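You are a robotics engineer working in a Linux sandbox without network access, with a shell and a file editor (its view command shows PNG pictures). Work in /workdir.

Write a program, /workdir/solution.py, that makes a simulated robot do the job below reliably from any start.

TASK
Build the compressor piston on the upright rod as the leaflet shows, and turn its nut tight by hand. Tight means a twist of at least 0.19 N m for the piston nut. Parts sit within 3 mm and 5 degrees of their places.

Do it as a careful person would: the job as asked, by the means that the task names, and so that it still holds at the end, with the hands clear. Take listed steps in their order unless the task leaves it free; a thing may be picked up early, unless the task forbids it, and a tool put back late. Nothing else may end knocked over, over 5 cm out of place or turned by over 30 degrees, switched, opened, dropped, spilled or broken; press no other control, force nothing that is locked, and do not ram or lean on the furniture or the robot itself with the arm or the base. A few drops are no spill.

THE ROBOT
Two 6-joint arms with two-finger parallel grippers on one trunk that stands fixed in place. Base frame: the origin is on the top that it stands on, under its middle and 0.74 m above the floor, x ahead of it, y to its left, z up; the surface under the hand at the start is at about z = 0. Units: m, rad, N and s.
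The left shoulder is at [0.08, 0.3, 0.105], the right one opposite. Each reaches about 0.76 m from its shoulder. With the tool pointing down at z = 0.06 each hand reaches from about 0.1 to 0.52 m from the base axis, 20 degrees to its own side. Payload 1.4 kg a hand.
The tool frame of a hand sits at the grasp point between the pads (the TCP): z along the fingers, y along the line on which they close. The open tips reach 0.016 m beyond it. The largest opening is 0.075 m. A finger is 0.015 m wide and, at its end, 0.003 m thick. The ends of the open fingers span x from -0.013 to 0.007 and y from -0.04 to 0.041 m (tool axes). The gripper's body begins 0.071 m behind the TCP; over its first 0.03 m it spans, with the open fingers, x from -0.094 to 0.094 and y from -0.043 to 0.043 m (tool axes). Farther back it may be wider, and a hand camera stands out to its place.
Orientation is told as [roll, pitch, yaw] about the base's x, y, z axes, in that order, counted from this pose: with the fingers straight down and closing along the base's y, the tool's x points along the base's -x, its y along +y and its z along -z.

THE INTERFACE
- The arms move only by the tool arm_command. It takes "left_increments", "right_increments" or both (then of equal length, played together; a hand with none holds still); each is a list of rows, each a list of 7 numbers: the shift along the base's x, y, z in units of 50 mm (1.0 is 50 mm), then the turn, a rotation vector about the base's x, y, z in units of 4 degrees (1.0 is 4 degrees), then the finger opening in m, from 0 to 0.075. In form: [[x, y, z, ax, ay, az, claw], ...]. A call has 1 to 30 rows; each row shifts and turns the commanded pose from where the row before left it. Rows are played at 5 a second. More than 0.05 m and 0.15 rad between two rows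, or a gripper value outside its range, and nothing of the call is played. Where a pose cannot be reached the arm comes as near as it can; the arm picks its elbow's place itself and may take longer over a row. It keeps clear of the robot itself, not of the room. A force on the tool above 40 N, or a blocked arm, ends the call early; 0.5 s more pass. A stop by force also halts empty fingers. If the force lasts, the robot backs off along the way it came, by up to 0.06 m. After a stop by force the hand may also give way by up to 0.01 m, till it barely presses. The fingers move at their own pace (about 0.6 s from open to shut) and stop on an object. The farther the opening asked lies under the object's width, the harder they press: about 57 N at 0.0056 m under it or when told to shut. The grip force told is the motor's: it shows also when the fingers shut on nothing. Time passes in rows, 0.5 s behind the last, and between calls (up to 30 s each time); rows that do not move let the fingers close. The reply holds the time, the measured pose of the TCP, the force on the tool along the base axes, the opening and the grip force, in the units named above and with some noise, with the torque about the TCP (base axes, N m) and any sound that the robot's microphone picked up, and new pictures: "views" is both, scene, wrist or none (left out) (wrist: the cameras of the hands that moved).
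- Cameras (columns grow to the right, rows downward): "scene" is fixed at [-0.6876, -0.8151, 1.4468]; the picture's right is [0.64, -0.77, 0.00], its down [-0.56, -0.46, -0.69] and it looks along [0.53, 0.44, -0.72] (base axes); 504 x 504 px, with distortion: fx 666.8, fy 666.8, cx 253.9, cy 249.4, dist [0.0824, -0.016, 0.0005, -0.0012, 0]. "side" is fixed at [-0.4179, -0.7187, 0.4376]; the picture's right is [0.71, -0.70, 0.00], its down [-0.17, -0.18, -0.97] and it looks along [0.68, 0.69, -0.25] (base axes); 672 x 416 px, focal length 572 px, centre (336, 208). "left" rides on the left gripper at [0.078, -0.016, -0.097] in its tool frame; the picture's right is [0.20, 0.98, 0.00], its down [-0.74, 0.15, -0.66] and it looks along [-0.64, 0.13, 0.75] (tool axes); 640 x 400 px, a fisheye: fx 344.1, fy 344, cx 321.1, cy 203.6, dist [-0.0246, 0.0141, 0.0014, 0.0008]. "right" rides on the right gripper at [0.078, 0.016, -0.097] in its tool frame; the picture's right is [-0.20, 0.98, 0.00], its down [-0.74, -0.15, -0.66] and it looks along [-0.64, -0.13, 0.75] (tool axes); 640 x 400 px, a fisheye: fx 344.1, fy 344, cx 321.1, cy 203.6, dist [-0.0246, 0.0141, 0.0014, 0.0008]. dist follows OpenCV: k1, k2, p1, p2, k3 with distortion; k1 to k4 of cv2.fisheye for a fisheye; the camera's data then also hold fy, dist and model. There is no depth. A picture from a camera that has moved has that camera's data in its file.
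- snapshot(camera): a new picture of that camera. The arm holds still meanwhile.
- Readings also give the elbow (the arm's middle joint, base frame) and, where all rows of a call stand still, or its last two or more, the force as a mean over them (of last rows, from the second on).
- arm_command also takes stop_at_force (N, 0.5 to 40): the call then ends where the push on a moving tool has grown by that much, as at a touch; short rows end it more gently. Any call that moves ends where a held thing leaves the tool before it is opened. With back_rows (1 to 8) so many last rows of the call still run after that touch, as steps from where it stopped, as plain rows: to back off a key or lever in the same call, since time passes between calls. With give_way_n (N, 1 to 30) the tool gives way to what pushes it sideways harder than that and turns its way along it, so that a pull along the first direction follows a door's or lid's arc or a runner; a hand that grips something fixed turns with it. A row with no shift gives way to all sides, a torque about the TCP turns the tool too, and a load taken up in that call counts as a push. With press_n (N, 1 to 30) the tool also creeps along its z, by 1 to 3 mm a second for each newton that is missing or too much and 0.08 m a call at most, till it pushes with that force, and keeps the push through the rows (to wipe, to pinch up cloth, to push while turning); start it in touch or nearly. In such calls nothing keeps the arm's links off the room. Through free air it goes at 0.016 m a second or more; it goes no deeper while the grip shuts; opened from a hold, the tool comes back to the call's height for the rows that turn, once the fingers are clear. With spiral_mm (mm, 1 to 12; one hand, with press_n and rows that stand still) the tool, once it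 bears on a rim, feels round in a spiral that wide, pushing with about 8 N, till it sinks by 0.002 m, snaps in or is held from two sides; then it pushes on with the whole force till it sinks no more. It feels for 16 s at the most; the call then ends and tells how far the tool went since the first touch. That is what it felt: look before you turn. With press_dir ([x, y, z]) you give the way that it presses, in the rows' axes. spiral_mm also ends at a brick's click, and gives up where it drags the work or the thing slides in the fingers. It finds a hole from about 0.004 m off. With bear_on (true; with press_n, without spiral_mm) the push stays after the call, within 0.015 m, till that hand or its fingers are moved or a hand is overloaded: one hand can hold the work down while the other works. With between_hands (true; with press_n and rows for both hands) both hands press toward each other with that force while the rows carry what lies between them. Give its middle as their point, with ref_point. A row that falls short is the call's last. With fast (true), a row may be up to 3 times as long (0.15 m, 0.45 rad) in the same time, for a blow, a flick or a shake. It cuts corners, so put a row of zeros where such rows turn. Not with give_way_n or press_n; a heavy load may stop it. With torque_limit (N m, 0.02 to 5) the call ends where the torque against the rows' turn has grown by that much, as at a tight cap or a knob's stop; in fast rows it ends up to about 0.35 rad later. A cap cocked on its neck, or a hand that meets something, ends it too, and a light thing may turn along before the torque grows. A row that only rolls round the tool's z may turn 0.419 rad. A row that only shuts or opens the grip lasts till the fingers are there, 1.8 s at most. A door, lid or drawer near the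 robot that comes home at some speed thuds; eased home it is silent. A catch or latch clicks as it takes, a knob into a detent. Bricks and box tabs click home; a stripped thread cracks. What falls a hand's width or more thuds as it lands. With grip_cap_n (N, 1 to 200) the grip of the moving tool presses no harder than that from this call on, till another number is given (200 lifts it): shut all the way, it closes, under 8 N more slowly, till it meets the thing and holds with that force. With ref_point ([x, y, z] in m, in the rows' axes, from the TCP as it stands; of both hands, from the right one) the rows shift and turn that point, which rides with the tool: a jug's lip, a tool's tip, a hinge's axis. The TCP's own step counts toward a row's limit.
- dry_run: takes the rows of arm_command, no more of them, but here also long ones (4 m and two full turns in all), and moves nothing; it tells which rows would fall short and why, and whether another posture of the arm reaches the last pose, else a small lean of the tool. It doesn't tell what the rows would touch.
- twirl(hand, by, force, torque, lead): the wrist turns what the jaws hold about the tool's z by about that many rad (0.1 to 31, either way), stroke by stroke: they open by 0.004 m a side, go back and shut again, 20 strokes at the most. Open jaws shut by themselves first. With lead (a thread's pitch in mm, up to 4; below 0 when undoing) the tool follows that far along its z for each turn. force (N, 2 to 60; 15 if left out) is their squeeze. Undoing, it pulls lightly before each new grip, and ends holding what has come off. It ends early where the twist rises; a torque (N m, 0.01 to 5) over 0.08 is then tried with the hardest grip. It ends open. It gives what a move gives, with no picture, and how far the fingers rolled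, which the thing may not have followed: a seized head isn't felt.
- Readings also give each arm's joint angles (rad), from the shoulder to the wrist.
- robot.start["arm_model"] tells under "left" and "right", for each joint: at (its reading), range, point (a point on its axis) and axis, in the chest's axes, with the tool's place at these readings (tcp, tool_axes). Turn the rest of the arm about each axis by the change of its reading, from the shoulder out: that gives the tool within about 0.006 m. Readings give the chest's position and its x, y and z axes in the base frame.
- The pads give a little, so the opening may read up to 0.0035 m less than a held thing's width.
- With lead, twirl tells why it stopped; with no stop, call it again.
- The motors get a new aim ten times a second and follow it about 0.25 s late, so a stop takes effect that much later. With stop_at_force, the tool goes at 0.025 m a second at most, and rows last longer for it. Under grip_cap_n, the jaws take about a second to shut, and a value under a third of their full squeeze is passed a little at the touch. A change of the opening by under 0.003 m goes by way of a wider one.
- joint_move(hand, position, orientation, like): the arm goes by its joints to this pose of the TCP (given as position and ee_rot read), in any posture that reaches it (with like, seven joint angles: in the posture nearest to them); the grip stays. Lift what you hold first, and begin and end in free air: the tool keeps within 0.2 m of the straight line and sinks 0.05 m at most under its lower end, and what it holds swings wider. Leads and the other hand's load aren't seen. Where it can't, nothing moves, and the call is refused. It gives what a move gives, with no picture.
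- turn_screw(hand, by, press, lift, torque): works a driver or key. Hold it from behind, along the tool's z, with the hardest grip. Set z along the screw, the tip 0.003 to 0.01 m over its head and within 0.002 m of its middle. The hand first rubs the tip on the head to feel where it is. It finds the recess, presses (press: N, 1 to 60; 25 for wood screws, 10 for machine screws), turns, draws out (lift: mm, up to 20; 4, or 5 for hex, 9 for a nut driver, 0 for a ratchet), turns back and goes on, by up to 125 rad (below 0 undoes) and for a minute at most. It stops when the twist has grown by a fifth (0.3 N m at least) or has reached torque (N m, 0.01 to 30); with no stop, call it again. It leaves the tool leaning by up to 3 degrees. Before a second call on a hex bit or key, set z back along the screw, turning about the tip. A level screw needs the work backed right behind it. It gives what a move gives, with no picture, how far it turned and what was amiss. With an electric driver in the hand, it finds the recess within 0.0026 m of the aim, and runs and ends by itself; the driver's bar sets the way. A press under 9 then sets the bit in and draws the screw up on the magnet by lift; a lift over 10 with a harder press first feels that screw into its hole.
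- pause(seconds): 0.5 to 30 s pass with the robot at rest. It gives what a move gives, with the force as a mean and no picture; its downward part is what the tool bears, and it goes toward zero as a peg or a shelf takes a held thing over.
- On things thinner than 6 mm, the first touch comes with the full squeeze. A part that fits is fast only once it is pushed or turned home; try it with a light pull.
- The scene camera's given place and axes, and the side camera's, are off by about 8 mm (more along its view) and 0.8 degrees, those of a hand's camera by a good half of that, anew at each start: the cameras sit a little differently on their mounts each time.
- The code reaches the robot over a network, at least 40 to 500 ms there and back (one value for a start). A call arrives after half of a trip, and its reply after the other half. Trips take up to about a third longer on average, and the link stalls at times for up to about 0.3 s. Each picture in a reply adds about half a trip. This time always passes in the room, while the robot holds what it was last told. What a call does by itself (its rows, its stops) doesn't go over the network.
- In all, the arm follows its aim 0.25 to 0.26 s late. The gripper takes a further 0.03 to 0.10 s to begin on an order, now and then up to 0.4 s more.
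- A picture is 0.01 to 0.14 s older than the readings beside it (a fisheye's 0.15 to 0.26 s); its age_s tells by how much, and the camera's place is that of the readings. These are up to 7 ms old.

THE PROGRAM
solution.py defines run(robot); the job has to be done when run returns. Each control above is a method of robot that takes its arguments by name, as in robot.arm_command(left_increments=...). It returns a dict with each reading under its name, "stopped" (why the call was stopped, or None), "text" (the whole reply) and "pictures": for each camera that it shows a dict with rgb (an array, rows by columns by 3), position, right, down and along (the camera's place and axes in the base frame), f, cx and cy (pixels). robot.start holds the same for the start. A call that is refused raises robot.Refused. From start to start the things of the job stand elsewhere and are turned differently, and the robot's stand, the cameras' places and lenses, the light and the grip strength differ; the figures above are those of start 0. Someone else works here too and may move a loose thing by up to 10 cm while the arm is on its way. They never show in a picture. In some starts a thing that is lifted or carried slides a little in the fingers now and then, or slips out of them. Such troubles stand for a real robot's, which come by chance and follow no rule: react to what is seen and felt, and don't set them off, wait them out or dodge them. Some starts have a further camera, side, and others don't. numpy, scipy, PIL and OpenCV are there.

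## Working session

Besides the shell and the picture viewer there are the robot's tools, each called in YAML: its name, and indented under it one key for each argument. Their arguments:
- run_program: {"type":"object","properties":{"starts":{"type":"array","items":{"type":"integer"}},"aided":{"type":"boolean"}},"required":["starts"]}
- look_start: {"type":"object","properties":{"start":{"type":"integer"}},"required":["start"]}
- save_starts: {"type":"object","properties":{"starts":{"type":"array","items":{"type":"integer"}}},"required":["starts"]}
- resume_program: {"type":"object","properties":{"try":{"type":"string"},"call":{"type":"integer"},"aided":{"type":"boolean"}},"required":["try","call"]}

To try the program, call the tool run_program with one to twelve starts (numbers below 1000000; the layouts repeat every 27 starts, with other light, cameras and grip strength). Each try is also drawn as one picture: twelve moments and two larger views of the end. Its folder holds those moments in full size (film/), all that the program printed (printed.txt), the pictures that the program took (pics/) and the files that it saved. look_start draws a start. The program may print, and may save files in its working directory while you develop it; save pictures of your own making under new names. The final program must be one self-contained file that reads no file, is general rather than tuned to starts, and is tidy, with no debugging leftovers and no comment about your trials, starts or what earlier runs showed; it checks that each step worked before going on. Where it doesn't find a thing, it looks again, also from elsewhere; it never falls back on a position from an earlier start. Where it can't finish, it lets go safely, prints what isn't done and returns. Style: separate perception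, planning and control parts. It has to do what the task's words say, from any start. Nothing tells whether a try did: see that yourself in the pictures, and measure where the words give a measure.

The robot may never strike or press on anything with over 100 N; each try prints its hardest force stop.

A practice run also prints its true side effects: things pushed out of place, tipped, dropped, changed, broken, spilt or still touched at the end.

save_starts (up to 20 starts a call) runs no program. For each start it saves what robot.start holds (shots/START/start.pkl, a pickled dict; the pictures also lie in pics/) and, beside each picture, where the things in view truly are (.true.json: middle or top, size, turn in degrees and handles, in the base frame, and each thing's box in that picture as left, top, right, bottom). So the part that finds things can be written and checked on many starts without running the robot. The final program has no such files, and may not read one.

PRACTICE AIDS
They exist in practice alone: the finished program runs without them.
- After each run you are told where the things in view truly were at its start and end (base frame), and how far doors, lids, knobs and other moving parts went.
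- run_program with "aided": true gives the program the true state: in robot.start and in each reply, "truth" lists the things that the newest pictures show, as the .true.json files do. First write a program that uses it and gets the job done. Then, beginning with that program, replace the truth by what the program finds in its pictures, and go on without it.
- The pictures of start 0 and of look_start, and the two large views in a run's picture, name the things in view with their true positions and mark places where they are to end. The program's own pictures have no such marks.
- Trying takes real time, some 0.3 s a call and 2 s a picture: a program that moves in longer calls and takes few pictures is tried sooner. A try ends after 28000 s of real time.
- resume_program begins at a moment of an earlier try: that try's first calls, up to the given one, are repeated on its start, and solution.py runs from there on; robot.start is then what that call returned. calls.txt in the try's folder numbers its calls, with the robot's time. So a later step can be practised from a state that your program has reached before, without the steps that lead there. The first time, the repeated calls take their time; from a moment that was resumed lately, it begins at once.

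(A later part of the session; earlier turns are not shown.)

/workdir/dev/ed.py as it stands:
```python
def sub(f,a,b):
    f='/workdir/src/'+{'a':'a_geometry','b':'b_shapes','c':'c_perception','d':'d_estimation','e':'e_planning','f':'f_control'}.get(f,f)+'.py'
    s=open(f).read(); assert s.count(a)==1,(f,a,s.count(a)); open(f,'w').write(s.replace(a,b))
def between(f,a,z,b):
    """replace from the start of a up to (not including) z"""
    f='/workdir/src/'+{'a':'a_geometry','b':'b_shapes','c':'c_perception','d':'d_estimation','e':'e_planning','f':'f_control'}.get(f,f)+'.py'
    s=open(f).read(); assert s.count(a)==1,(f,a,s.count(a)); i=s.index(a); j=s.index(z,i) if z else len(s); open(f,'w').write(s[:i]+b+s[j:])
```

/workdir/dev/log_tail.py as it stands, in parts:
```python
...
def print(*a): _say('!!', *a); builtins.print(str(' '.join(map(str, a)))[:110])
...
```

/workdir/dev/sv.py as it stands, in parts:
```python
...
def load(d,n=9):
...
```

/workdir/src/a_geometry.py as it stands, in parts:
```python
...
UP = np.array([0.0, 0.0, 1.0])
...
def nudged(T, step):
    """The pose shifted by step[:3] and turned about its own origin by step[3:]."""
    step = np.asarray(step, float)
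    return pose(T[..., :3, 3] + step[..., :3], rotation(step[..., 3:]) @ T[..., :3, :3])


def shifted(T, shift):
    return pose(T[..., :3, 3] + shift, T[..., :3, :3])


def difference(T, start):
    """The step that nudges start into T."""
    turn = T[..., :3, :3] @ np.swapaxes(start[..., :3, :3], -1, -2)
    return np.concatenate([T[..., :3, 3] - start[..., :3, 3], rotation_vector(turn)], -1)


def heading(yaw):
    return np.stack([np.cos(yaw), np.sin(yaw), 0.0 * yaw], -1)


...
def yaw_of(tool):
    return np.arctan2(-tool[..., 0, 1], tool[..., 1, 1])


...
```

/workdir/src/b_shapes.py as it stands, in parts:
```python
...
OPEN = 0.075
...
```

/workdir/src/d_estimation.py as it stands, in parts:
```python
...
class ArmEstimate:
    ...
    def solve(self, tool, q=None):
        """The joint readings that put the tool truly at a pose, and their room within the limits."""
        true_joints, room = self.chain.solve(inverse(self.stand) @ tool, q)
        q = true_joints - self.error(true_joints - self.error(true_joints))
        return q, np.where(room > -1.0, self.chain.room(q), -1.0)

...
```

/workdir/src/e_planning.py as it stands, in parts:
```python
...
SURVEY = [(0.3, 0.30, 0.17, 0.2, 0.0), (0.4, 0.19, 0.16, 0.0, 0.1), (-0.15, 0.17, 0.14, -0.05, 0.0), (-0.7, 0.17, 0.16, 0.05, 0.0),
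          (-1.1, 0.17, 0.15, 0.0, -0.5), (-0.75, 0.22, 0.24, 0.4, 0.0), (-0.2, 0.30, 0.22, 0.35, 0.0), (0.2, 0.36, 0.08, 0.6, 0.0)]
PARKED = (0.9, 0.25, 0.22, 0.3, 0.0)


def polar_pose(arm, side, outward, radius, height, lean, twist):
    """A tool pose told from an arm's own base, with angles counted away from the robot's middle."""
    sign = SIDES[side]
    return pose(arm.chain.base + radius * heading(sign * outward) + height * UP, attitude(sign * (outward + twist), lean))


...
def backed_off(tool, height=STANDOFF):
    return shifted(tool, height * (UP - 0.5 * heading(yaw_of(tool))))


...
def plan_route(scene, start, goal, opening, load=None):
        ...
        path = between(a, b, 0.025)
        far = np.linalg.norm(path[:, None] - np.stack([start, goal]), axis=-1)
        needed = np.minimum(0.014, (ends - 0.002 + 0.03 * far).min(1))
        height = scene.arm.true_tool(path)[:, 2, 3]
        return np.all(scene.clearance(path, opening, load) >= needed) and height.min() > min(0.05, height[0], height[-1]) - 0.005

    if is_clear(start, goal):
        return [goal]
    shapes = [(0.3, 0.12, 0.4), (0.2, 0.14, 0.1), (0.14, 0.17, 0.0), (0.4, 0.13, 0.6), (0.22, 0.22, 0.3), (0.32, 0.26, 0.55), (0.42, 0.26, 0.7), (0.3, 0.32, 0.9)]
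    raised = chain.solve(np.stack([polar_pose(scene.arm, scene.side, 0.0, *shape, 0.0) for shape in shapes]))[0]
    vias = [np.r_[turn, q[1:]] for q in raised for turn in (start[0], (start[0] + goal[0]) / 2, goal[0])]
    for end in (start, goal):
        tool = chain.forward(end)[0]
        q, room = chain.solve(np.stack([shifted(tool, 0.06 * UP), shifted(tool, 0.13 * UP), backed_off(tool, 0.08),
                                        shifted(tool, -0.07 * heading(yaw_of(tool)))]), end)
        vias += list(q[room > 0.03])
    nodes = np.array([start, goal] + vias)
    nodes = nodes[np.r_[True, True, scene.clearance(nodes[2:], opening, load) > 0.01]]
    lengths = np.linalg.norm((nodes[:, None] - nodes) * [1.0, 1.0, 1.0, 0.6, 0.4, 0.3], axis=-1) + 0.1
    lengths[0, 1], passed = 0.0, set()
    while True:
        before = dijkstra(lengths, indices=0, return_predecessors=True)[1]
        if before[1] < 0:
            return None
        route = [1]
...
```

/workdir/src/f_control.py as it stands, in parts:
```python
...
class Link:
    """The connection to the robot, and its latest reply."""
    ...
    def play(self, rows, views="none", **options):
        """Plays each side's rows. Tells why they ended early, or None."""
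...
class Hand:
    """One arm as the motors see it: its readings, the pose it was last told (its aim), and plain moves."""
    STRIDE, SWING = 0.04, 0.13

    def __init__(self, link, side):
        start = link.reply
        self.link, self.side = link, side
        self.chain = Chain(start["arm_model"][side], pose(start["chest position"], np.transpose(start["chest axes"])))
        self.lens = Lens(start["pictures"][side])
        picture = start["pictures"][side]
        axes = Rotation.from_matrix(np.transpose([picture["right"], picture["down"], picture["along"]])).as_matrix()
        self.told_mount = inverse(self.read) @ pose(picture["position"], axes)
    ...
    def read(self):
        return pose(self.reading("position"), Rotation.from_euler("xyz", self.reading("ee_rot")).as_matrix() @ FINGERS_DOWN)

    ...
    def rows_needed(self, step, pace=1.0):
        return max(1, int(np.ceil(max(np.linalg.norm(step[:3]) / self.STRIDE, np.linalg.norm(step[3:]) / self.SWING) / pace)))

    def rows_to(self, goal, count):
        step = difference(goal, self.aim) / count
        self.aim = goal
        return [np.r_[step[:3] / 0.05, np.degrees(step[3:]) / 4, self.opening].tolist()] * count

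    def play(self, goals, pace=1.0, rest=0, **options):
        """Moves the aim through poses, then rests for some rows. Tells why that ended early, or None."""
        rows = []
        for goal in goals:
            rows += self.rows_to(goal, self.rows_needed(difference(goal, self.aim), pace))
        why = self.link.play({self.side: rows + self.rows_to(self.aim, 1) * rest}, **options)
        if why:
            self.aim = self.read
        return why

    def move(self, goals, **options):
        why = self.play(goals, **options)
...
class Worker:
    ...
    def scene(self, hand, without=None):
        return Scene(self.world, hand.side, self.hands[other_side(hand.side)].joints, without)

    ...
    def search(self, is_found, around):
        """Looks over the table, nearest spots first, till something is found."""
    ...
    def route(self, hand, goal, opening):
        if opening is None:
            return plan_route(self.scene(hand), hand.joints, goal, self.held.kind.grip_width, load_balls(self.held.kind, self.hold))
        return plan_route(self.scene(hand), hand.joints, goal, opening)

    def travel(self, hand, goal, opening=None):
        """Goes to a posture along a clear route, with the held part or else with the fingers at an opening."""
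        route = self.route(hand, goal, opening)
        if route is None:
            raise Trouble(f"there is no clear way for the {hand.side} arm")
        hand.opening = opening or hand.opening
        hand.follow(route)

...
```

```bash
cd /workdir; sed -n 300,560p src/f_control.py; cat dev/log_tail.py; cat dev/build.py; cat dev/exp_drop.py
```

```text
    def empty_hands(self):
        if self.held:
            self.world.last_loss = self.held_pose[:3, 3]
            if self.is_gripping():
                self.set_down()
            self.held = None
        for hand in self.hands.values():
            if hand.opening == 0.0:
                self.let_go(hand, OPEN)

    def find_strays(self):
        self.search(lambda: not self.world.missing(), lambda spot: np.linalg.norm(spot - self.world.last_loss))

    def withdraw(self):
        """Lets go safely and takes both hands clear of the work."""
        for step in (self.empty_hands, *[lambda hand=hand: self.park(hand) for hand in self.hands.values()]):
            try:
                step()
            except Trouble as trouble:
                print(trouble)

    # ---- Taking a part ----

    def fetch(self, kind):
        """Ends holding a part of this kind in a way that lets it go onto the rod."""
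        if self.held:
            return self.check_grip()
        if not self.search(lambda: self.world.loose(kind), self.world.least_seen):
            raise Trouble("it was not found")
        grips = plan_grips(self.world, kind, self.failed_grips)
        if not grips:
            raise Trouble("there is no way to take it")
        self.failed_grips.append(grips[0])
        self.pick(grips[0])
        if plan_mounting(self.scene(self.held.hand), kind, self.hold)[1] == -np.inf:
            raise Trouble("it has to be taken in another way")

    def pick(self, grip):
        hand, part = self.hands[grip.side], grip.part
        self.take_turn(hand)
        self.travel(hand, self.posture_for(hand, backed_off(grip.pose)), opening_for(part.kind))
        self.sight_part(hand, grip)
        self.steer(hand, shifted(grip.pose, 0.012 * UP))
        self.steer(hand, shifted(grip.pose, 0.005 * UP), 0.7)
        self.sight_part(hand, grip)
        self.settle(hand, grip.pose)
        hand.set_fingers(0.0)
        self.world.parts.remove(part)
        self.held = Held(hand, part.kind, inverse(self.tool(hand) @ self.arm(hand).mount) @ part.pose)
        self.check_grip()
        hand.shift(np.r_[RAISE * UP, 0, 0, 0], pace=0.4)
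        self.look(hand)
        self.check_grip()

    def sight_part(self, hand, grip):
        if grip.part not in self.look(hand)[1]:
            self.world.forget(grip.part)
            raise Trouble("it is no longer where it was")
        if grip.part.kind is NUT:
            grip.yaw += wrapped(spin_of(grip.part.pose) - grip.yaw, np.pi / 3)
        if self.scene(hand, grip.part).rate(grip.pose[None, None], opening_for(grip.part.kind))[1][0] == -np.inf:
            raise Trouble("there is no room for the fingers after all")

    def set_down(self):
        """Puts the held part on a free spot of the table."""
        hand, kind = self.held.hand, self.held.kind
        if np.linalg.norm((self.held_pose - self.world.fixture.pose)[:2, 3]) < 0.03:
            hand.shift(np.r_[(ROD_TOP + HOVER - self.held_pose[2, 3]) * UP, 0, 0, 0], pace=0.4)
        self.take_turn(hand)
        tool = plan_set_down(self.scene(hand), kind, self.hold)
        if tool is None:
            raise Trouble("there is no free spot for it")
        self.travel(hand, self.posture_for(hand, shifted(tool, RAISE * UP)))
        self.look(hand)
        tool = carrying(self.hold, (tool @ self.hold)[:3, 3] * [1, 1, 0], yaw_of(tool))
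        for height in (0.012, 0.003, -0.003):
            self.steer(hand, shifted(tool, height * UP))
        self.world.parts.append(Thing.on_table(kind, self.held_pose))
        self.let_go(hand, opening_for(kind))
        self.look(hand)

    # ---- Putting a part on the rod ----

    def over_rod(self, height, yaw):
        return carrying(self.hold, self.world.fixture.place + height * UP, yaw)

    def carry_over(self, yaw):
        """Brings the held part over the rod, and the other hand's camera to its side."""
        hand, watcher = self.held.hand, self.hands[other_side(self.held.hand.side)]
        postures = [self.posture_for(hand, self.over_rod(z, yaw)) for z in (ROD_TOP + HOVER, self.world.seat_of(self.held.kind))]
        self.travel(hand, postures[0])
        self.check_grip()
        for watching in plan_watch(self.world, watcher.side, postures):
            if self.route(watcher, watching, OPEN):
                return self.travel(watcher, watching, OPEN)

    def locate_held(self):
        self.check_grip()
        return self.look_from_two_sides(self.held.hand, self.held.kind, self.held_pose)

    def line_up(self, yaw):
        """Brings the held part from above to just over the place where it has to find its way."""
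        hand, mouth = self.held.hand, self.world.mouth_of(self.held.kind)
        if self.held_pose[2, 3] > mouth + 0.03:
            self.steer(hand, self.over_rod(ROD_TOP + 0.01, yaw))
        self.steer(hand, self.over_rod(mouth + 0.011, yaw))
        self.locate_held()
        for height, gain in ((0.006, 1.0), (0.004, 0.6), (0.003, 0.5), (0.003, 0.5), (0.003, 0.5)):
            error = self.steer(hand, self.over_rod(mouth + height, yaw), gain)
            if height < 0.005 and np.linalg.norm(error[:2]) < 0.0008 and np.abs(error[3:]).max() < 0.012:
                break

    def rub(self, radius):
        """Takes the held part to the rod's axis and once round it, with the push that is on."""
        hand = self.held.hand
        centre = shifted(hand.aim, 0.7 * (self.world.fixture.place - self.held_pose[:3, 3]) * [1, 1, 0])
        hand.move([centre, *shifted(centre, circle(radius, 0.0, 10)[0]), centre])

    def slide_down(self, yaw):
        """Lowers the held part with a light push, rubbing it round where it sticks. Tells whether it reached its seat."""
        hand, kind = self.held.hand, self.held.kind
        seat, narrows = self.world.seat_of(kind), min(self.world.mouth_of(kind), SHOULDER)
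        radii = [0.002, 0.003, 0.004, 0.0055]
        told = height = self.held_pose[2, 3]
        while height > seat + 0.0015:
            target = max(seat - 0.006, height - (0.008 if height > narrows - 0.003 else 0.018))
            why = self.glide(hand, [self.over_rod(told, yaw), self.over_rod(target, yaw)], pace=0.2)
            if why:
                raise Trouble(f"the way down ended early: {why}")
            told, before, height = target, height, self.held_pose[2, 3]
            if height > max(before - 0.002, seat + 0.0015):
                if height < seat + 0.003 or not radii:
                    break
                self.rub(radii.pop(0))
                height = self.held_pose[2, 3]
        self.check_grip()
        return height < seat + 0.003

    def is_seated(self, T, kind):
        return T is not None and tilt_of(T) < 0.06 and np.abs(
            T[:3, 3] - self.world.fixture.place - self.world.seat_of(kind) * UP).max() < 0.002

    def put_on(self):
        hand, kind = self.held.hand, self.held.kind
        yaw = plan_mounting(self.scene(hand), kind, self.hold)[0]
        self.carry_over(yaw)
        for _ in range(4):
            self.line_up(yaw)
            if self.slide_down(yaw) or self.is_seated(self.locate_held(), kind):
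                break
            print(f"{kind.name}: it did not go home, so it is lifted and lined up anew")
            self.steer(hand, self.over_rod(self.world.mouth_of(kind) + 0.02, yaw))
        else:
            raise Trouble("it does not go onto the rod")
        seated = self.world.on_axis(kind, self.world.seat_of(kind), spin_of(self.held_pose))
        self.let_go(hand, OPEN)
        if not self.is_seated(self.look_from_two_sides(hand, kind, seated.pose), kind):
            raise Trouble("it does not sit in its place")
        self.world.add_to_stack(seated)

    def let_go(self, hand, opening):
        self.held = None
        hand.set_fingers(opening)
        hand.move([backed_off(hand.aim, 0.02), backed_off(hand.aim, 0.05)], pace=0.5)

    # ---- Turning the nut ----

    def screw_down(self):
        """Runs the nut down its thread stroke by stroke, and turns it tight."""
        world = self.world
        strokes = plan_strokes(world, world.nut)
        if strokes is None:
            raise Trouble("neither arm can turn the nut")
        hand = self.hands[strokes.side]
        self.take_turn(hand)
        tool = strokes.pose(world.nut.place, strokes.start_for(spin_of(world.nut.pose)))
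        self.travel(hand, self.posture_for(hand, backed_off(tool, 0.03)), opening_for(NUT))
        self.look(hand)
        self.steer(hand, shifted(tool, 0.012 * UP))
        limit, stopped = self.TWIST_STOP, False
        for count in range(self.MOST_STROKES):
            if stopped or count % 3 == 0:
                self.look(hand)
            yaw = self.grip_nut(hand, strokes)
            if stopped and world.nut.place[2] < world.stack_top + 0.0012:
                if self.tighten(hand, strokes, yaw):
                    break
            else:
                limit = min(limit + 0.1 * stopped, 2 * self.TWIST_STOP)
                stopped = self.turn_nut(hand, strokes, yaw, strokes.last, torque_limit=limit)
            hand.set_fingers(opening_for(NUT))
            self.swing(hand, strokes, yaw_of(self.tool(hand)), strokes.start_for(spin_of(world.nut.pose)))
        else:
            raise Trouble("it does not come tight")
        self.let_go(hand, opening_for(NUT))

    def swing(self, hand, strokes, start, end, sink=0.0, **options):
        """Swings the hand round the rod from one yaw to another. Tells why that ended early, or None."""
        end = start + wrapped(end - start)
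        shares = np.linspace(0.0, 1.0, 2 + int(abs(end - start) / 0.12))
        return self.glide(hand, strokes.pose(self.world.nut.place - np.outer(sink * shares, UP), start + (end - start) * shares), **options)

    def grip_nut(self, hand, strokes):
        """Shuts the jaws on two flats of the nut. Gives the hand's yaw."""
        yaw = strokes.start_for(spin_of(self.world.nut.pose))
        self.settle(hand, strokes.pose(self.world.nut.place, yaw), 0.0015)
        hand.set_fingers(0.0)
        if abs(hand.reading("width") + 0.001 - NUT.grip_width) > 0.002:
            raise Trouble("the jaws did not meet the nut's flats")
        return yaw

    def turn_nut(self, hand, strokes, start, end, **options):
        """Turns the gripped nut and follows it down the thread. Tells whether the twist stopped that."""
        world = self.world
        why = self.swing(hand, strokes, start, end, PITCH * (start - end) / (2 * np.pi), **options)
        yaw = start + wrapped(yaw_of(self.tool(hand)) - start)
        world.move_nut(max(world.stack_top, world.nut.place[2] - PITCH * (start - yaw) / (2 * np.pi)), yaw)
        if why and "torque" not in why:
            raise Trouble(f"the stroke ended early: {why}")
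        return bool(why)

    def twist(self, hand):
        """The torque about the rod with which the nut resists the hand."""
        arm = self.tool(hand)[:3, 3] - self.world.nut.place
        return hand.reading("wrist_torque")[2] + np.cross(arm, hand.reading("force"))[2]

    def tighten(self, hand, strokes, yaw):
        """Turns on in small steps till the nut bears the full twist. Tells whether it did."""
        hand.move([], rest=3)
        idle, twists = max(0.0, self.twist(hand)), [0.0, 0.0]
        while yaw > strokes.last and min(twists[-2:]) < self.TWIST_TIGHT:
            step = 0.012 + max(0.0, self.TWIST_TIGHT - twists[-1]) / 7
            self.turn_nut(hand, strokes, yaw, yaw - step, rest=3)
            yaw, twists = yaw - step, twists + [self.twist(hand) - idle]
            if hand.reading("width") > NUT.grip_width + 0.0005:
                return max(twists) > 0.75 * self.TWIST_TIGHT
        return min(twists[-2:]) >= self.TWIST_TIGHT


def run(robot):
    builder = Builder(robot)
    try:
        builder.build()
    except Trouble as trouble:
        print(f"Not done: {trouble}")
    builder.withdraw()
import pickle, time, traceback, builtins
np.set_printoptions(precision=1, suppress=True, linewidth=220)
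_LOG, _TXT, _B = [], [], [None]
def _say(*a): _TXT.append(' '.join(str(x) for x in a))
def print(*a): _say('!!', *a); builtins.print(str(' '.join(map(str, a)))[:110])
class _Tap:
    def __init__(s, robot): s.robot, s.start, s.Refused = robot, robot.start, robot.Refused; _LOG.append(s.slim(robot.start, {}))
    def slim(s, r, k):
        r = dict(r, args=k); r['pictures'] = {n: dict(p, rgb=cv2.imencode('.png', p['rgb'], [cv2.IMWRITE_PNG_COMPRESSION, 1])[1]) for n, p in r.get('pictures', {}).items() if n in SIDES}; return r
    def __getattr__(s, name):
        def call(**k):
            r = getattr(s.robot, name)(**k); _LOG.append(s.slim(r, k)); return r
        return call
def _state(b, hand):
    s = '#%d t%.0f %s F%s Tz%.2f w%.1f lag%s' % (len(_LOG) - 1, b.link.reply['time_s'], hand.side[0], np.round(hand.reading('force')).astype(int), hand.reading('wrist_torque')[2], hand.reading('width') * 1000, np.round(difference(hand.read, hand.aim) * 1000).astype(int))
    if b.held and b.held.hand is hand and b.world.fixture:
        T = b.held_pose
        if np.linalg.norm(T[:2, 3] - b.world.fixture.place[:2]) < 0.02: s += ' part%s tilt%s' % ((T[:3, 3] - b.world.fixture.place) * 1000, np.degrees(T[:2, 2]))
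    return s
def _wrap(cls, name, after):
    f = getattr(cls, name)
    def g(*a, **k):
        out = f(*a, **k); after(out, *a, **k); return out
    setattr(cls, name, g)
_fit_aloft = fit_aloft
def fit_aloft(view, kind, expected, blockers):
    f = _fit_aloft(view, kind, expected, blockers)
    if f: _say('   aloft %s sup %.2f seen %.2f moved' % (view.station.side[0], f.support, f.seen), (f.pose[:3, 3] - expected[:3, 3]) * 1000, np.degrees(f.pose[:2, 2] - expected[:2, 2]))
    else: _say('   aloft None', view.station.side[0])
    return f
def _keep(w, view, part=None):
    if w.fixture is not None: _B.append((len(_LOG) - 1, view.station.side, view.camera.copy(), w.fixture.pose, [(k.name, z) for k, z in w.stack], part, w.arms[view.station.side].mount, [(p.kind.name, p.pose) for p in w.parts]))
def _truth(kind, T):
    ts = [t for t in _LOG[-1].get('truth', []) if t['name'] == kind.name]
    t = min(ts, key=lambda t: np.linalg.norm(t['centre'] - T[:3, 3]), default=None)
    return t and 'TRUE %s tilt %s' % ((np.array(t['centre']) - kind.height / 2 * UP) * 1000, t['tilt'])
_take_in = World.take_in
def _ti(w, view, blockers=()):
    before, n = view.camera.copy(), list(w.parts); out = _take_in(w, view, blockers); held = _B[0].held
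    ref = before[:3, 3] + 0.125 * before[:3, 2]
    _say('   view found', len(out), 'fix' * (w.fixture in out), 'shift', (apply(view.camera @ inverse(before), [ref])[0] - ref) * 1000,
         *['NEW %s %s' % (p.kind.name, p.place[:2] * 1000) for p in w.parts if p not in n], *['GONE %s %s' % (p.kind.name, p.place[:2] * 1000) for p in n if p not in w.parts])
    _keep(w, view, held and (held.kind.name, held.seen_as.copy()))
    return out
World.take_in = _ti
def _tri(T, w, views, kind, expected):
    for v in views: _keep(w, v, (kind.name, inverse(v.camera) @ (expected if T is None else T)))
    if T is not None: _say('   #%d TRI' % (len(_LOG) - 1), (T[:3, 3] - w.fixture.place) * 1000, np.degrees(T[:2, 2]), 'moved', (T[:3, 3] - expected[:3, 3]) * 1000, 'chi', np.array([(s.misfit()[0] ** 2).sum() for s in w.sightings if s.station in [v.station for v in views] and s.thing not in w.parts]), _truth(kind, T))
_wrap(World, 'triangulate', _tri)
_wrap(Hand, 'play', lambda out, hand, *a, **k: _say(' ', _state(_B[0], hand), 'pic' * ('views' in k), out or ''))
def _before(cls, name, say):
    f = getattr(cls, name)
    def g(*a, **k):
        _say(name.upper(), say(*a, **k)); return f(*a, **k)
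    setattr(cls, name, g)
_before(Builder, 'pick', lambda b, g: '%s %s at %s lean %.2f yaw %.2f score %.1f' % (g.part.kind.name, g.side, g.part.place[:2] * 1000, g.lean, g.yaw, g.score))
for _n in ('empty_hands', 'find_strays', 'tighten', 'set_down', 'rub', 'line_up', 'slide_down', 'let_go', 'carry_over', 'survey', 'search'): _before(Builder, _n, lambda *a, **k: '')
def _save(b, kind):
    pickle.dump((b.world, {s: (h.aim, h.opening) for s, h in b.hands.items()}, len(_LOG) - 1), open('state_%d.pkl' % len(b.world.stack), 'wb')); _flush()
    return '%s after call %d' % (kind.name, len(_LOG) - 1)
def _flush(): open('dev.txt', 'w').write('\n'.join(_TXT))
_before(Builder, 'install', _save)
def _nut(b, hand, strokes):
    t = [t for t in _LOG[-1].get('truth', []) if t['name'] == NUT.name]
    return 'z %.1f spin %.0f' % (b.world.nut.place[2] * 1000, np.degrees(spin_of(b.world.nut.pose))), t and (t[0]['centre'][2] - 0.0065, t[0]['yaw'], t[0]['tilt'])
_wrap(Builder, 'grip_nut', lambda out, b, *a, **k: _say('NUT', 'yaw %.0f' % np.degrees(out), *_nut(b, *a, **k)))
_wrap(Builder, 'turn_nut', lambda out, b, hand, *a, **k: _say('    twist %.2f yaw %.1f' % (b.twist(hand), np.degrees(yaw_of(b.tool(hand))))))
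_ps = plan_strokes
def plan_strokes(*a): r = _ps(*a); _say('STROKES', r); return r
_RESUME = globals().get('_RESUME')
if _RESUME:
    def _build(b):
        b.world, aims, _ = pickle.load(open(_RESUME, 'rb')); names = {k.name: k for k in KINDS}
        for t in b.world.parts + [s.thing for s in b.world.sightings]:
            if t.kind: t.kind = names[t.kind.name]
        b.world.stack = [(names[k.name], z) for k, z in b.world.stack]
        for s, h in b.hands.items(): h.aim, h.opening = aims[s]
        b.assemble()
    Builder.build = _build
    def _hand(h, link, side, f=Hand.__init__):
        now, link.reply = link.reply, pickle.load(open(_RESUME.rsplit('/', 1)[0] + '/start.pkl', 'rb')); f(h, link, side); link.reply = now
    Hand.__init__ = _hand
_init = Builder.__init__
def _bi(b, robot): _B[0] = b; _init(b, robot)
Builder.__init__ = _bi
_run = run
def run(robot):
    t0, c0 = time.time(), time.process_time()
    import sys, types; m = sys.modules[World.__module__] = types.ModuleType(World.__module__); m.__dict__.update(globals())
    pickle.dump(pickle.load(open(_RESUME.rsplit('/', 1)[0] + '/start.pkl', 'rb')) if _RESUME else robot.start, open('start.pkl', 'wb'))
    try: _run(_Tap(robot))
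    except Exception: print(traceback.format_exc()[-100:]); _say(traceback.format_exc())
    b = _B[0]
    builtins.print('built', b.world and len(b.world.stack), 'sim %.0f real %.0f cpu %.0f calls %d' % (b.link.reply['time_s'], time.time() - t0, time.process_time() - c0, len(_LOG)))
    open('dev.txt', 'w').write('\n'.join(_TXT)); pickle.dump(_LOG, open('log.pkl', 'wb')); pickle.dump(_B[1:], open('views.pkl', 'wb'))
import glob,sys
src=''.join(open(f).read() for f in sorted(glob.glob('/workdir/src/*.py')))
tail=''.join(("_RESUME = '/workdir/%s'\n"%f) if f.endswith('.pkl') else open(f).read() for f in sys.argv[1:])
open('/workdir/solution.py','w').write(src.rstrip('\n')+'\n'+('\n\n'+tail if tail else ''))
def _drop(b, rng):
    hand, kind = b.held.hand, b.held.kind
    yaw = plan_mounting(b.scene(hand), kind, b.hold)[0]
    route = b.route(hand, b.posture_for(hand, b.over_rod(ROD_TOP + HOVER, yaw)), None)
    if route is None: raise Trouble('no route')
    path = [hand.joints]
    for q in route:
        tools = hand.chain.forward(np.linspace(path[-1], q, 21))[0]
        count = hand.rows_needed(20 * np.abs(difference(tools[1:], tools[:-1])).max(0))
        path += list(np.linspace(path[-1], q, count + 1)[1:])
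    k = int(rng.integers(len(path) // 3, len(path) + 1)); rows = []; hold = b.hold
    at = (b.arm(hand).true_tool(path[max(0, min(k, len(path) - 1))]) @ hold)[:3, 3]
    for i, T in enumerate(list(hand.chain.forward(np.array(path[1:]))[0]) + [None] * 2):
        if i >= k: hand.opening = min(OPEN, kind.grip_width + 0.003)
        rows += hand.rows_to(hand.aim if T is None else T, 1)
    b.link.play({hand.side: rows}); b.held = None; hand.move([], rest=8)
    return at, '%d/%d' % (k, len(path) - 1)
def _true_stray(b, kind):
    known = [p.place + p.kind.height / 2 * UP for p in b.world.loose(kind)] + [b.world.fixture.place + (z + k.height / 2) * UP for k, z in b.world.stack if k is kind] + _LEFT.get(kind.name, [])
    ts = [t for t in b.link.robot.snapshot(camera='scene').get('truth', []) if t['name'] == kind.name]
    for p in known:
        near = min(ts, key=lambda t: np.linalg.norm((t['centre'] - p) * [1, 1, 3]), default=None)
        if near and np.linalg.norm((near['centre'] - p) * [1, 1, 3]) < 0.03: ts.remove(near)
    return ts[0] if ts else None
_LEFT = {}
def _assemble(b):
    w = b.world; rng = np.random.default_rng(int(abs(w.fixture.place[0]) * 1e7)); t0 = time.time()
    while time.time() - t0 < 1100 and w.parts:
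        nxt = LEAFLET_ORDER[len(w.stack)]
        try:
            if w.loose(nxt) and nxt is not NUT and rng.random() < 0.3:
                b.fetch(nxt); b.put_on(); continue
            kind = w.parts[rng.integers(len(w.parts))].kind
            b.fetch(kind); b.failed_grips = []
            at, when = _drop(b, rng)
            for h in b.hands.values(): b.park(h)
            t = _true_stray(b, kind); n = len(w.loose(kind)); first = len(_LOG)
            if t:
                for aside in ([0, 0, 0], [0.06, 0.05, 0], [-0.03, -0.07, 0]):
                    plan = plan_look(w, np.array(t['centre']) * [1, 1, 0] + aside)
                    if plan and len(w.loose(kind)) == n:
                        h = b.hands[plan[0]]; b.take_turn(h); b.travel(h, plan[1], OPEN); b.look(h)
                if len(w.loose(kind)) == n: _LEFT.setdefault(kind.name, []).append(np.array(t['centre']))
            _say('DROP', kind.name, '|', when, 'stack', len(w.stack), 'at', (at - w.fixture.place) * 1000, '->', t and ((inverse(w.fixture.pose) @ np.r_[t['centre'], 1])[:3] * 1000, t['tilt']), 'found' * (len(w.loose(kind)) > n), 'calls', first, len(_LOG)); _flush()
        except Trouble as trouble:
            _say('TROUBLE', trouble)
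            try: b.empty_hands()
            except Trouble: pass
Builder.assemble = _assemble
```

```bash
cd /workdir; ls runs | tail -30; grep -n "out of reach" -B6 -A3 runs/016_start0/dev.txt | cut -c1-260 | head -50; python - <<'E'
import re,glob,numpy as np
L=[]
for f in glob.glob('runs/015_*/dev.txt')+glob.glob('runs/012_*/dev.txt'):
    for l in open(f):
        m=re.search(r'lag\[([^\]]*)\]',l)
        if m: L.append([float(x) for x in m.group(1).split()])
L=np.array(L); print(L.shape); print(np.percentile(np.linalg.norm(L[:,:3],axis=1),[50,90,99,99.9,100])); print(np.percentile(L[:,2],[0,0.1,1,50,99,99.9,100])); print(np.percentile(np.linalg.norm(L[:,3:],axis=1),[50,90,99,99.9,100]))
E
```

```text
006_start8
007_start0
007_start1
007_start2
008_start0
008_start2
009_start0
009_start2
010_start0
010_start2
011_start0
011_start2
012_start0
012_start2
013_start2
014_start2
015_start1
015_start11
015_start3
015_start4
015_start5
015_start8
016_start0
016_start1
016_start2
016_start3
016_start4
016_start5
016_start6
016_start7
15-  #17 t60 r F[ 0  1 -2] Tz0.01 w38.7 lag[-4 -1 -6 -3 26 -1]  
16-  #18 t61 r F[ 1  0 -1] Tz-0.06 w38.7 lag[-4  0 -6 -3 26  1] pic 
17-   aloft r sup 0.90 seen 0.86 moved [-1.  -0.6  0. ] [ 1.9 -0.7]
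18-   view found 0  shift [ 0.2 -0.   0.2]
19-CARRY_OVER 
20-  #19 t65 r F[ 1  0 -1] Tz0.02 w38.7 lag[ -1  -2  -5 -18  13   0] part[ -1.3  -2.7 188.8] tilt[0.7 1. ]  
21:  #20 t68 l F[0 0 0] Tz-0.01 w75.0 lag[0 0 0 0 0 0]  left hand out of reach, approached as far as the arm can: row 9 (row 9: joint 4 at its end (1 is at the shoulder); short by 0.021 m and 0.122 rad)
22:TROUBLE the left arm's move ended early: left hand out of reach, approached as far as the arm can: row 9 (row 9: joint 4 at its end (1 is at the shoulder); short by 0.021 m and 0.122 rad)
23-EMPTY_HANDS 
24-SET_DOWN 
25-  #21 t69 r F[ 0  0 -2] Tz-0.01 w38.7 lag[ -1  -3  -4 -15  11  -1] part[ -1.1  -3.6 195.8] tilt[0.6 0.8]  
(2807, 6)
[ 3.16227766  6.          9.16186832 12.20655562 12.32882801]
[-10. -10.  -8.   0.   7.  12.  12.]
[ 9.         19.8242276  54.30006446 68.32914675 72.53964433]
```

```bash
cd /workdir; export OMP_NUM_THREADS=1; cat dev/off.py | head -60; cat > dev/t30.py <<'E'
import pickle,sys,numpy as np
sys.path.insert(0,'/workdir')
exec(''.join(open('src/%s'%f).read() for f in ['a_geometry.py','b_shapes.py','c_perception.py','d_estimation.py','e_planning.py','f_control.py']))
np.set_printoptions(precision=3,suppress=True,linewidth=200)
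L=pickle.load(open('runs/016_start0/log.pkl','rb'))
st=pickle.load(open('runs/016_start0/start.pkl','rb'))
class R: start=st
link=Link(R); h=Hand(link,'left'); print(h.chain.limits.T)
link.reply=L[19]; q=h.joints; print(q, L[19]['left_joint angles'])
# integrate aim
aim=None
link.reply=st; aim=h.read
for i,r in enumerate(L[1:21],1):
    for row in r['args'].get('left_increments',[]):
        aim=nudged(aim,np.r_[np.array(row[:3])*0.05,np.radians(np.array(row[3:6])*4)])
        if i==20:
            q,room=h.chain.solve(aim,q); print(q,room,aim[:3,3])
print(L[20]['text']); print(L[20]['left_joint angles'])
E
python dev/t30.py
```

```text
import sys,pickle,glob,time; sys.path.insert(0,'/workdir')
from solution import *
sys.modules['<run_path>']=sys.modules['solution']; from builtins import print
np.set_printoptions(precision=2,suppress=True,linewidth=200)
def tool_of(r,s): return pose(r[s+'_position'],Rotation.from_euler('xyz',r[s+'_ee_rot']).as_matrix()@FINGERS_DOWN)
def cam_of(p): return pose(p['position'],Rotation.from_matrix(np.array([p['right'],p['down'],p['along']]).T).as_matrix())
def draw(view,items,sc=1.5):
    im=cv2.resize(view.rgb[:,:,::-1],None,fx=sc,fy=sc,interpolation=cv2.INTER_CUBIC)
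    for solids,T,col in items:
        for u in view.project(visible_edges(view,solids,T)[0]): 
            x,y=np.round((u+.5)*sc-.5).astype(int); im[y,x]=col
    return np.ascontiguousarray(im[::-1,::-1])
BYNAME={k.name:k for k in KINDS}
def load_world(f):
    w=pickle.load(open(f,'rb'))
    for t in w.parts+[s.thing for s in w.sightings]:
        if t.kind: t.kind=BYNAME[t.kind.name]
    w.stack=[(BYNAME[k.name],z) for k,z in w.stack]
    return w
[[-2.583 -1.536  0.035 -1.536  0.035 -2.059]
 [ 3.019  2.059  3.054  1.536  3.107  2.059]]
[-0.859 -0.11   1.534  1.435  1.622  0.075] [-0.859, -0.11, 0.0, 1.534, 1.433, 1.623, 0.075]
[-0.752 -0.133  1.576  1.448  1.616  0.067] 0.08837246489022754 [0.23  0.466 0.214]
[-0.646 -0.156  1.618  1.46   1.61   0.058] 0.07576450451565231 [0.238 0.439 0.208]
[-0.539 -0.179  1.659  1.473  1.605  0.05 ] 0.06315673640894537 [0.241 0.413 0.202]
[-0.433 -0.202  1.701  1.485  1.599  0.042] 0.05054911653343597 [0.241 0.387 0.197]
[-0.327 -0.225  1.743  1.498  1.593  0.033] 0.037941613697677345 [0.238 0.363 0.191]
[-0.22  -0.248  1.785  1.511  1.588  0.025] 0.025334200606596857 [0.232 0.34  0.186]
[-0.114 -0.271  1.827  1.523  1.582  0.017] 0.012726852868906402 [0.223 0.32  0.18 ]
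[-0.007 -0.294  1.869  1.536  1.576  0.008] 0.00011954814731485186 [0.212 0.302 0.175]
[ 0.099 -0.317  1.91   1.548  1.571 -0.   ] -0.012487734593695787 [0.199 0.286 0.17 ]
[ 0.206 -0.318  1.928  1.465  1.575  0.012] 0.07047705451542363 [0.213 0.268 0.163]
[ 0.312 -0.318  1.946  1.382  1.579  0.024] 0.15343484192053958 [0.225 0.247 0.158]
[ 0.419 -0.319  1.964  1.3    1.584  0.037] 0.23636831660110635 [0.234 0.223 0.153]
[ 0.525 -0.32   1.983  1.217  1.588  0.049] 0.31932936888934815 [0.239 0.197 0.149]
[ 0.632 -0.32   2.001  1.134  1.592  0.061] 0.4022907993557887 [0.24  0.169 0.147]
[ 0.738 -0.321  2.019  1.051  1.596  0.073] 0.4852525367206044 [0.237 0.14  0.145]
[ 0.845 -0.321  2.037  0.968  1.601  0.086] 0.5682145500463249 [0.23  0.11  0.145]
[ 0.951 -0.322  2.055  0.885  1.605  0.098] 0.6511768102238706 [0.218 0.081 0.145]
[ 1.058 -0.323  2.073  0.802  1.609  0.11 ] 0.7341392899522029 [0.201 0.052 0.147]
time_s: 68.2
left_position: [0.214, 0.3031, 0.1742]
left_ee_rot: [0.009, -0.035, 0.019]
left_force: [-0.1, 0.3, 0.2]
left_wrist_torque: [-0.01, -0.03, -0.01]
left_width: 0.075
left_grasp_force: 0.1
left_joint angles: [-0.012, -0.291, 0.0, 1.869, 1.527, 1.58, 0.005]
left_elbow: [0.0047, 0.3, 0.3586]
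left hand out of reach, approached as far as the arm can: row 9 (row 9: joint 4 at its end (1 is at the shoulder); short by 0.021 m and 0.122 rad)
right_position: [0.2846, -0.0626, 0.2098]
right_ee_rot: [-0.024, -0.838, 0.864]
right_force: [0.2, -0.8, -0.8]
right_wrist_torque: [0.02, -0.03, 0.0]
right_width: 0.0387
right_grasp_force: 56.6
right_joint angles: [0.81, -0.347, 0.0, 1.958, 0.691, 1.555, -0.037]
right_elbow: [0.0129, -0.3538, 0.3548]
left joints allow a turn about the tool's z of: [0.524, -0.524]
chest position: [-0.0001, 0.0001, 0.105]
chest axes: [[1.0, 0.0, 0.0], [0.0, 1.0, 0.0], [0.0, 0.0, 1.0]]
[-0.012, -0.291, 0.0, 1.869, 1.527, 1.58, 0.005]
```

```bash
cd /workdir; export OMP_NUM_THREADS=1; cat >> dev/t30.py <<'E'
for shape in [(0.3, 0.12, 0.4), (0.2, 0.14, 0.1), (0.14, 0.17, 0.0),(0.14, 0.17, 0.1),(0.14, 0.17, 0.15), (0.4, 0.13, 0.6), (0.22, 0.22, 0.3), (0.32, 0.26, 0.55), (0.42, 0.26, 0.7), (0.3, 0.32, 0.9)]:
    print(shape,*h.chain.solve(polar_pose(h,'left',0,*shape,0)))
for s in SURVEY+[PARKED]: print(s,*h.chain.solve(polar_pose(h,'left',*s)))
E
python dev/t30.py | tail -19
```

```text
(0.3, 0.12, 0.4) [-0.    -0.095  1.944  0.894  1.571 -0.   ] 0.6423106664759491
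(0.2, 0.14, 0.1) [-0.    -0.197  1.93   1.309  1.571 -0.   ] 0.22737799373741252
(0.14, 0.17, 0.0) [-0.    -0.317  1.91   1.548  1.571 -0.   ] -0.01242072398991878
(0.14, 0.17, 0.1) [-0.    -0.404  1.951  1.494  1.571 -0.   ] 0.04150323706938375
(0.14, 0.17, 0.15) [-0.    -0.448  1.973  1.467  1.571 -0.   ] 0.06880086952537567
(0.4, 0.13, 0.6) [-0.     0.109  1.759  0.674  1.571 -0.   ] 0.8619405205405378
(0.22, 0.22, 0.3) [-0.    -0.231  1.632  1.441  1.571 -0.   ] 0.09513282492416164
(0.32, 0.26, 0.55) [-0.    -0.04   1.359  1.272  1.571 -0.   ] 0.26364804101872075
(0.42, 0.26, 0.7) [-0.     0.194  1.174  1.073  1.571 -0.   ] 0.462491613188424
(0.3, 0.32, 0.9) [-0.    -0.326  1.507  1.061  1.571 -0.   ] 0.47456077316008627
(0.3, 0.3, 0.17, 0.2, 0.0) [-0.3    0.104  1.521  1.317  1.571 -0.   ] 0.21904405204833477
(0.4, 0.19, 0.16, 0.0, 0.1) [-0.419 -0.137  1.814  1.465  1.571  0.081] 0.07078794748064476
(-0.15, 0.17, 0.14, -0.05, 0.0) [ 0.15  -0.175  1.935  1.432  1.571 -0.   ] 0.1042432067313872
(-0.7, 0.17, 0.16, 0.05, 0.0) [ 0.7   -0.256  1.9    1.447  1.571 -0.   ] 0.088687976934265
(-1.1, 0.17, 0.15, 0.0, -0.5) [ 1.201 -0.233  1.931  1.444  1.571 -0.399] 0.09217015332443967
(-0.75, 0.22, 0.24, 0.4, 0.0) [ 0.75  -0.287  1.601  1.428  1.571 -0.   ] 0.10819069547763482
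(-0.2, 0.3, 0.22, 0.35, 0.0) [ 0.2    0.015  1.423  1.353  1.571 -0.   ] 0.18250393562299094
(0.2, 0.36, 0.08, 0.6, 0.0) [-0.2   -0.011  2.086  0.466  1.571 -0.   ] 0.9680335643252369
(0.9, 0.25, 0.22, 0.3, 0.0) [-0.9   -0.123  1.546  1.419  1.571 -0.   ] 0.11658785680315775
```

```bash
cd /workdir; export OMP_NUM_THREADS=1; PYTHONPATH=dev python - <<'E'
from ed import *
sub('e','''    shapes = [(0.3, 0.12, 0.4), (0.2, 0.14, 0.1), (0.14, 0.17, 0.0), (0.4, 0.13, 0.6), (0.22, 0.22, 0.3), (0.32, 0.26, 0.55), (0.42, 0.26, 0.7), (0.3, 0.32, 0.9)]
    raised = chain.solve(np.stack([polar_pose(scene.arm, scene.side, 0.0, *shape, 0.0) for shape in shapes]))[0]
''','''    raised = chain.solve(np.stack([polar_pose(scene.arm, scene.side, 0.0, *shape, 0.0) for shape in DETOURS]))[0]
''')
sub('e','''PARKED = (0.9, 0.25, 0.22, 0.3, 0.0)
''','''PARKED = (0.9, 0.25, 0.22, 0.3, 0.0)
DETOURS = [(0.3, 0.12, 0.4), (0.2, 0.14, 0.1), (0.14, 0.165, 0.12), (0.4, 0.13, 0.6), (0.22, 0.22, 0.3), (0.32, 0.26, 0.55),
           (0.42, 0.26, 0.7), (0.3, 0.32, 0.9)]
''')
sub('e','''        q, room = chain.solve(np.stack([shifted(tool, 0.06 * UP), shifted(tool, 0.13 * UP), backed_off(tool, 0.08),
                                        shifted(tool, -0.07 * heading(yaw_of(tool)))]), end)
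        vias += list(q[room > 0.03])
''','''        q, room = chain.solve(np.stack([shifted(tool, 0.06 * UP), shifted(tool, 0.13 * UP), backed_off(tool, 0.08),
                                        shifted(tool, -0.07 * heading(yaw_of(tool)))]), end)
        vias += list(q[room > 0.03])
''')
sub('f','''    STRIDE, SWING = 0.04, 0.13
''','''    STRIDE, SWING, MOST_LAG = 0.04, 0.13, 0.025
''')
sub('f','''        if why:
            self.aim = self.read
        return why
''','''        if not why and np.linalg.norm((self.aim - self.read)[:3, 3]) > self.MOST_LAG:
            why = "something holds the hand back"
            self.link.play({self.side: self.rows_to(self.read, self.rows_needed(difference(self.read, self.aim)))})
        elif why:
            self.aim = self.read
        return why
''')
sub('f','''            if self.route(watcher, watching, OPEN):
                return self.travel(watcher, watching, OPEN)
''','''            try:
                return self.travel(watcher, watching, OPEN)
            except Trouble:
                continue
''')
E
python dev/build.py dev/log_tail.py; python -c "import solution"
```

```text
(no output)
```

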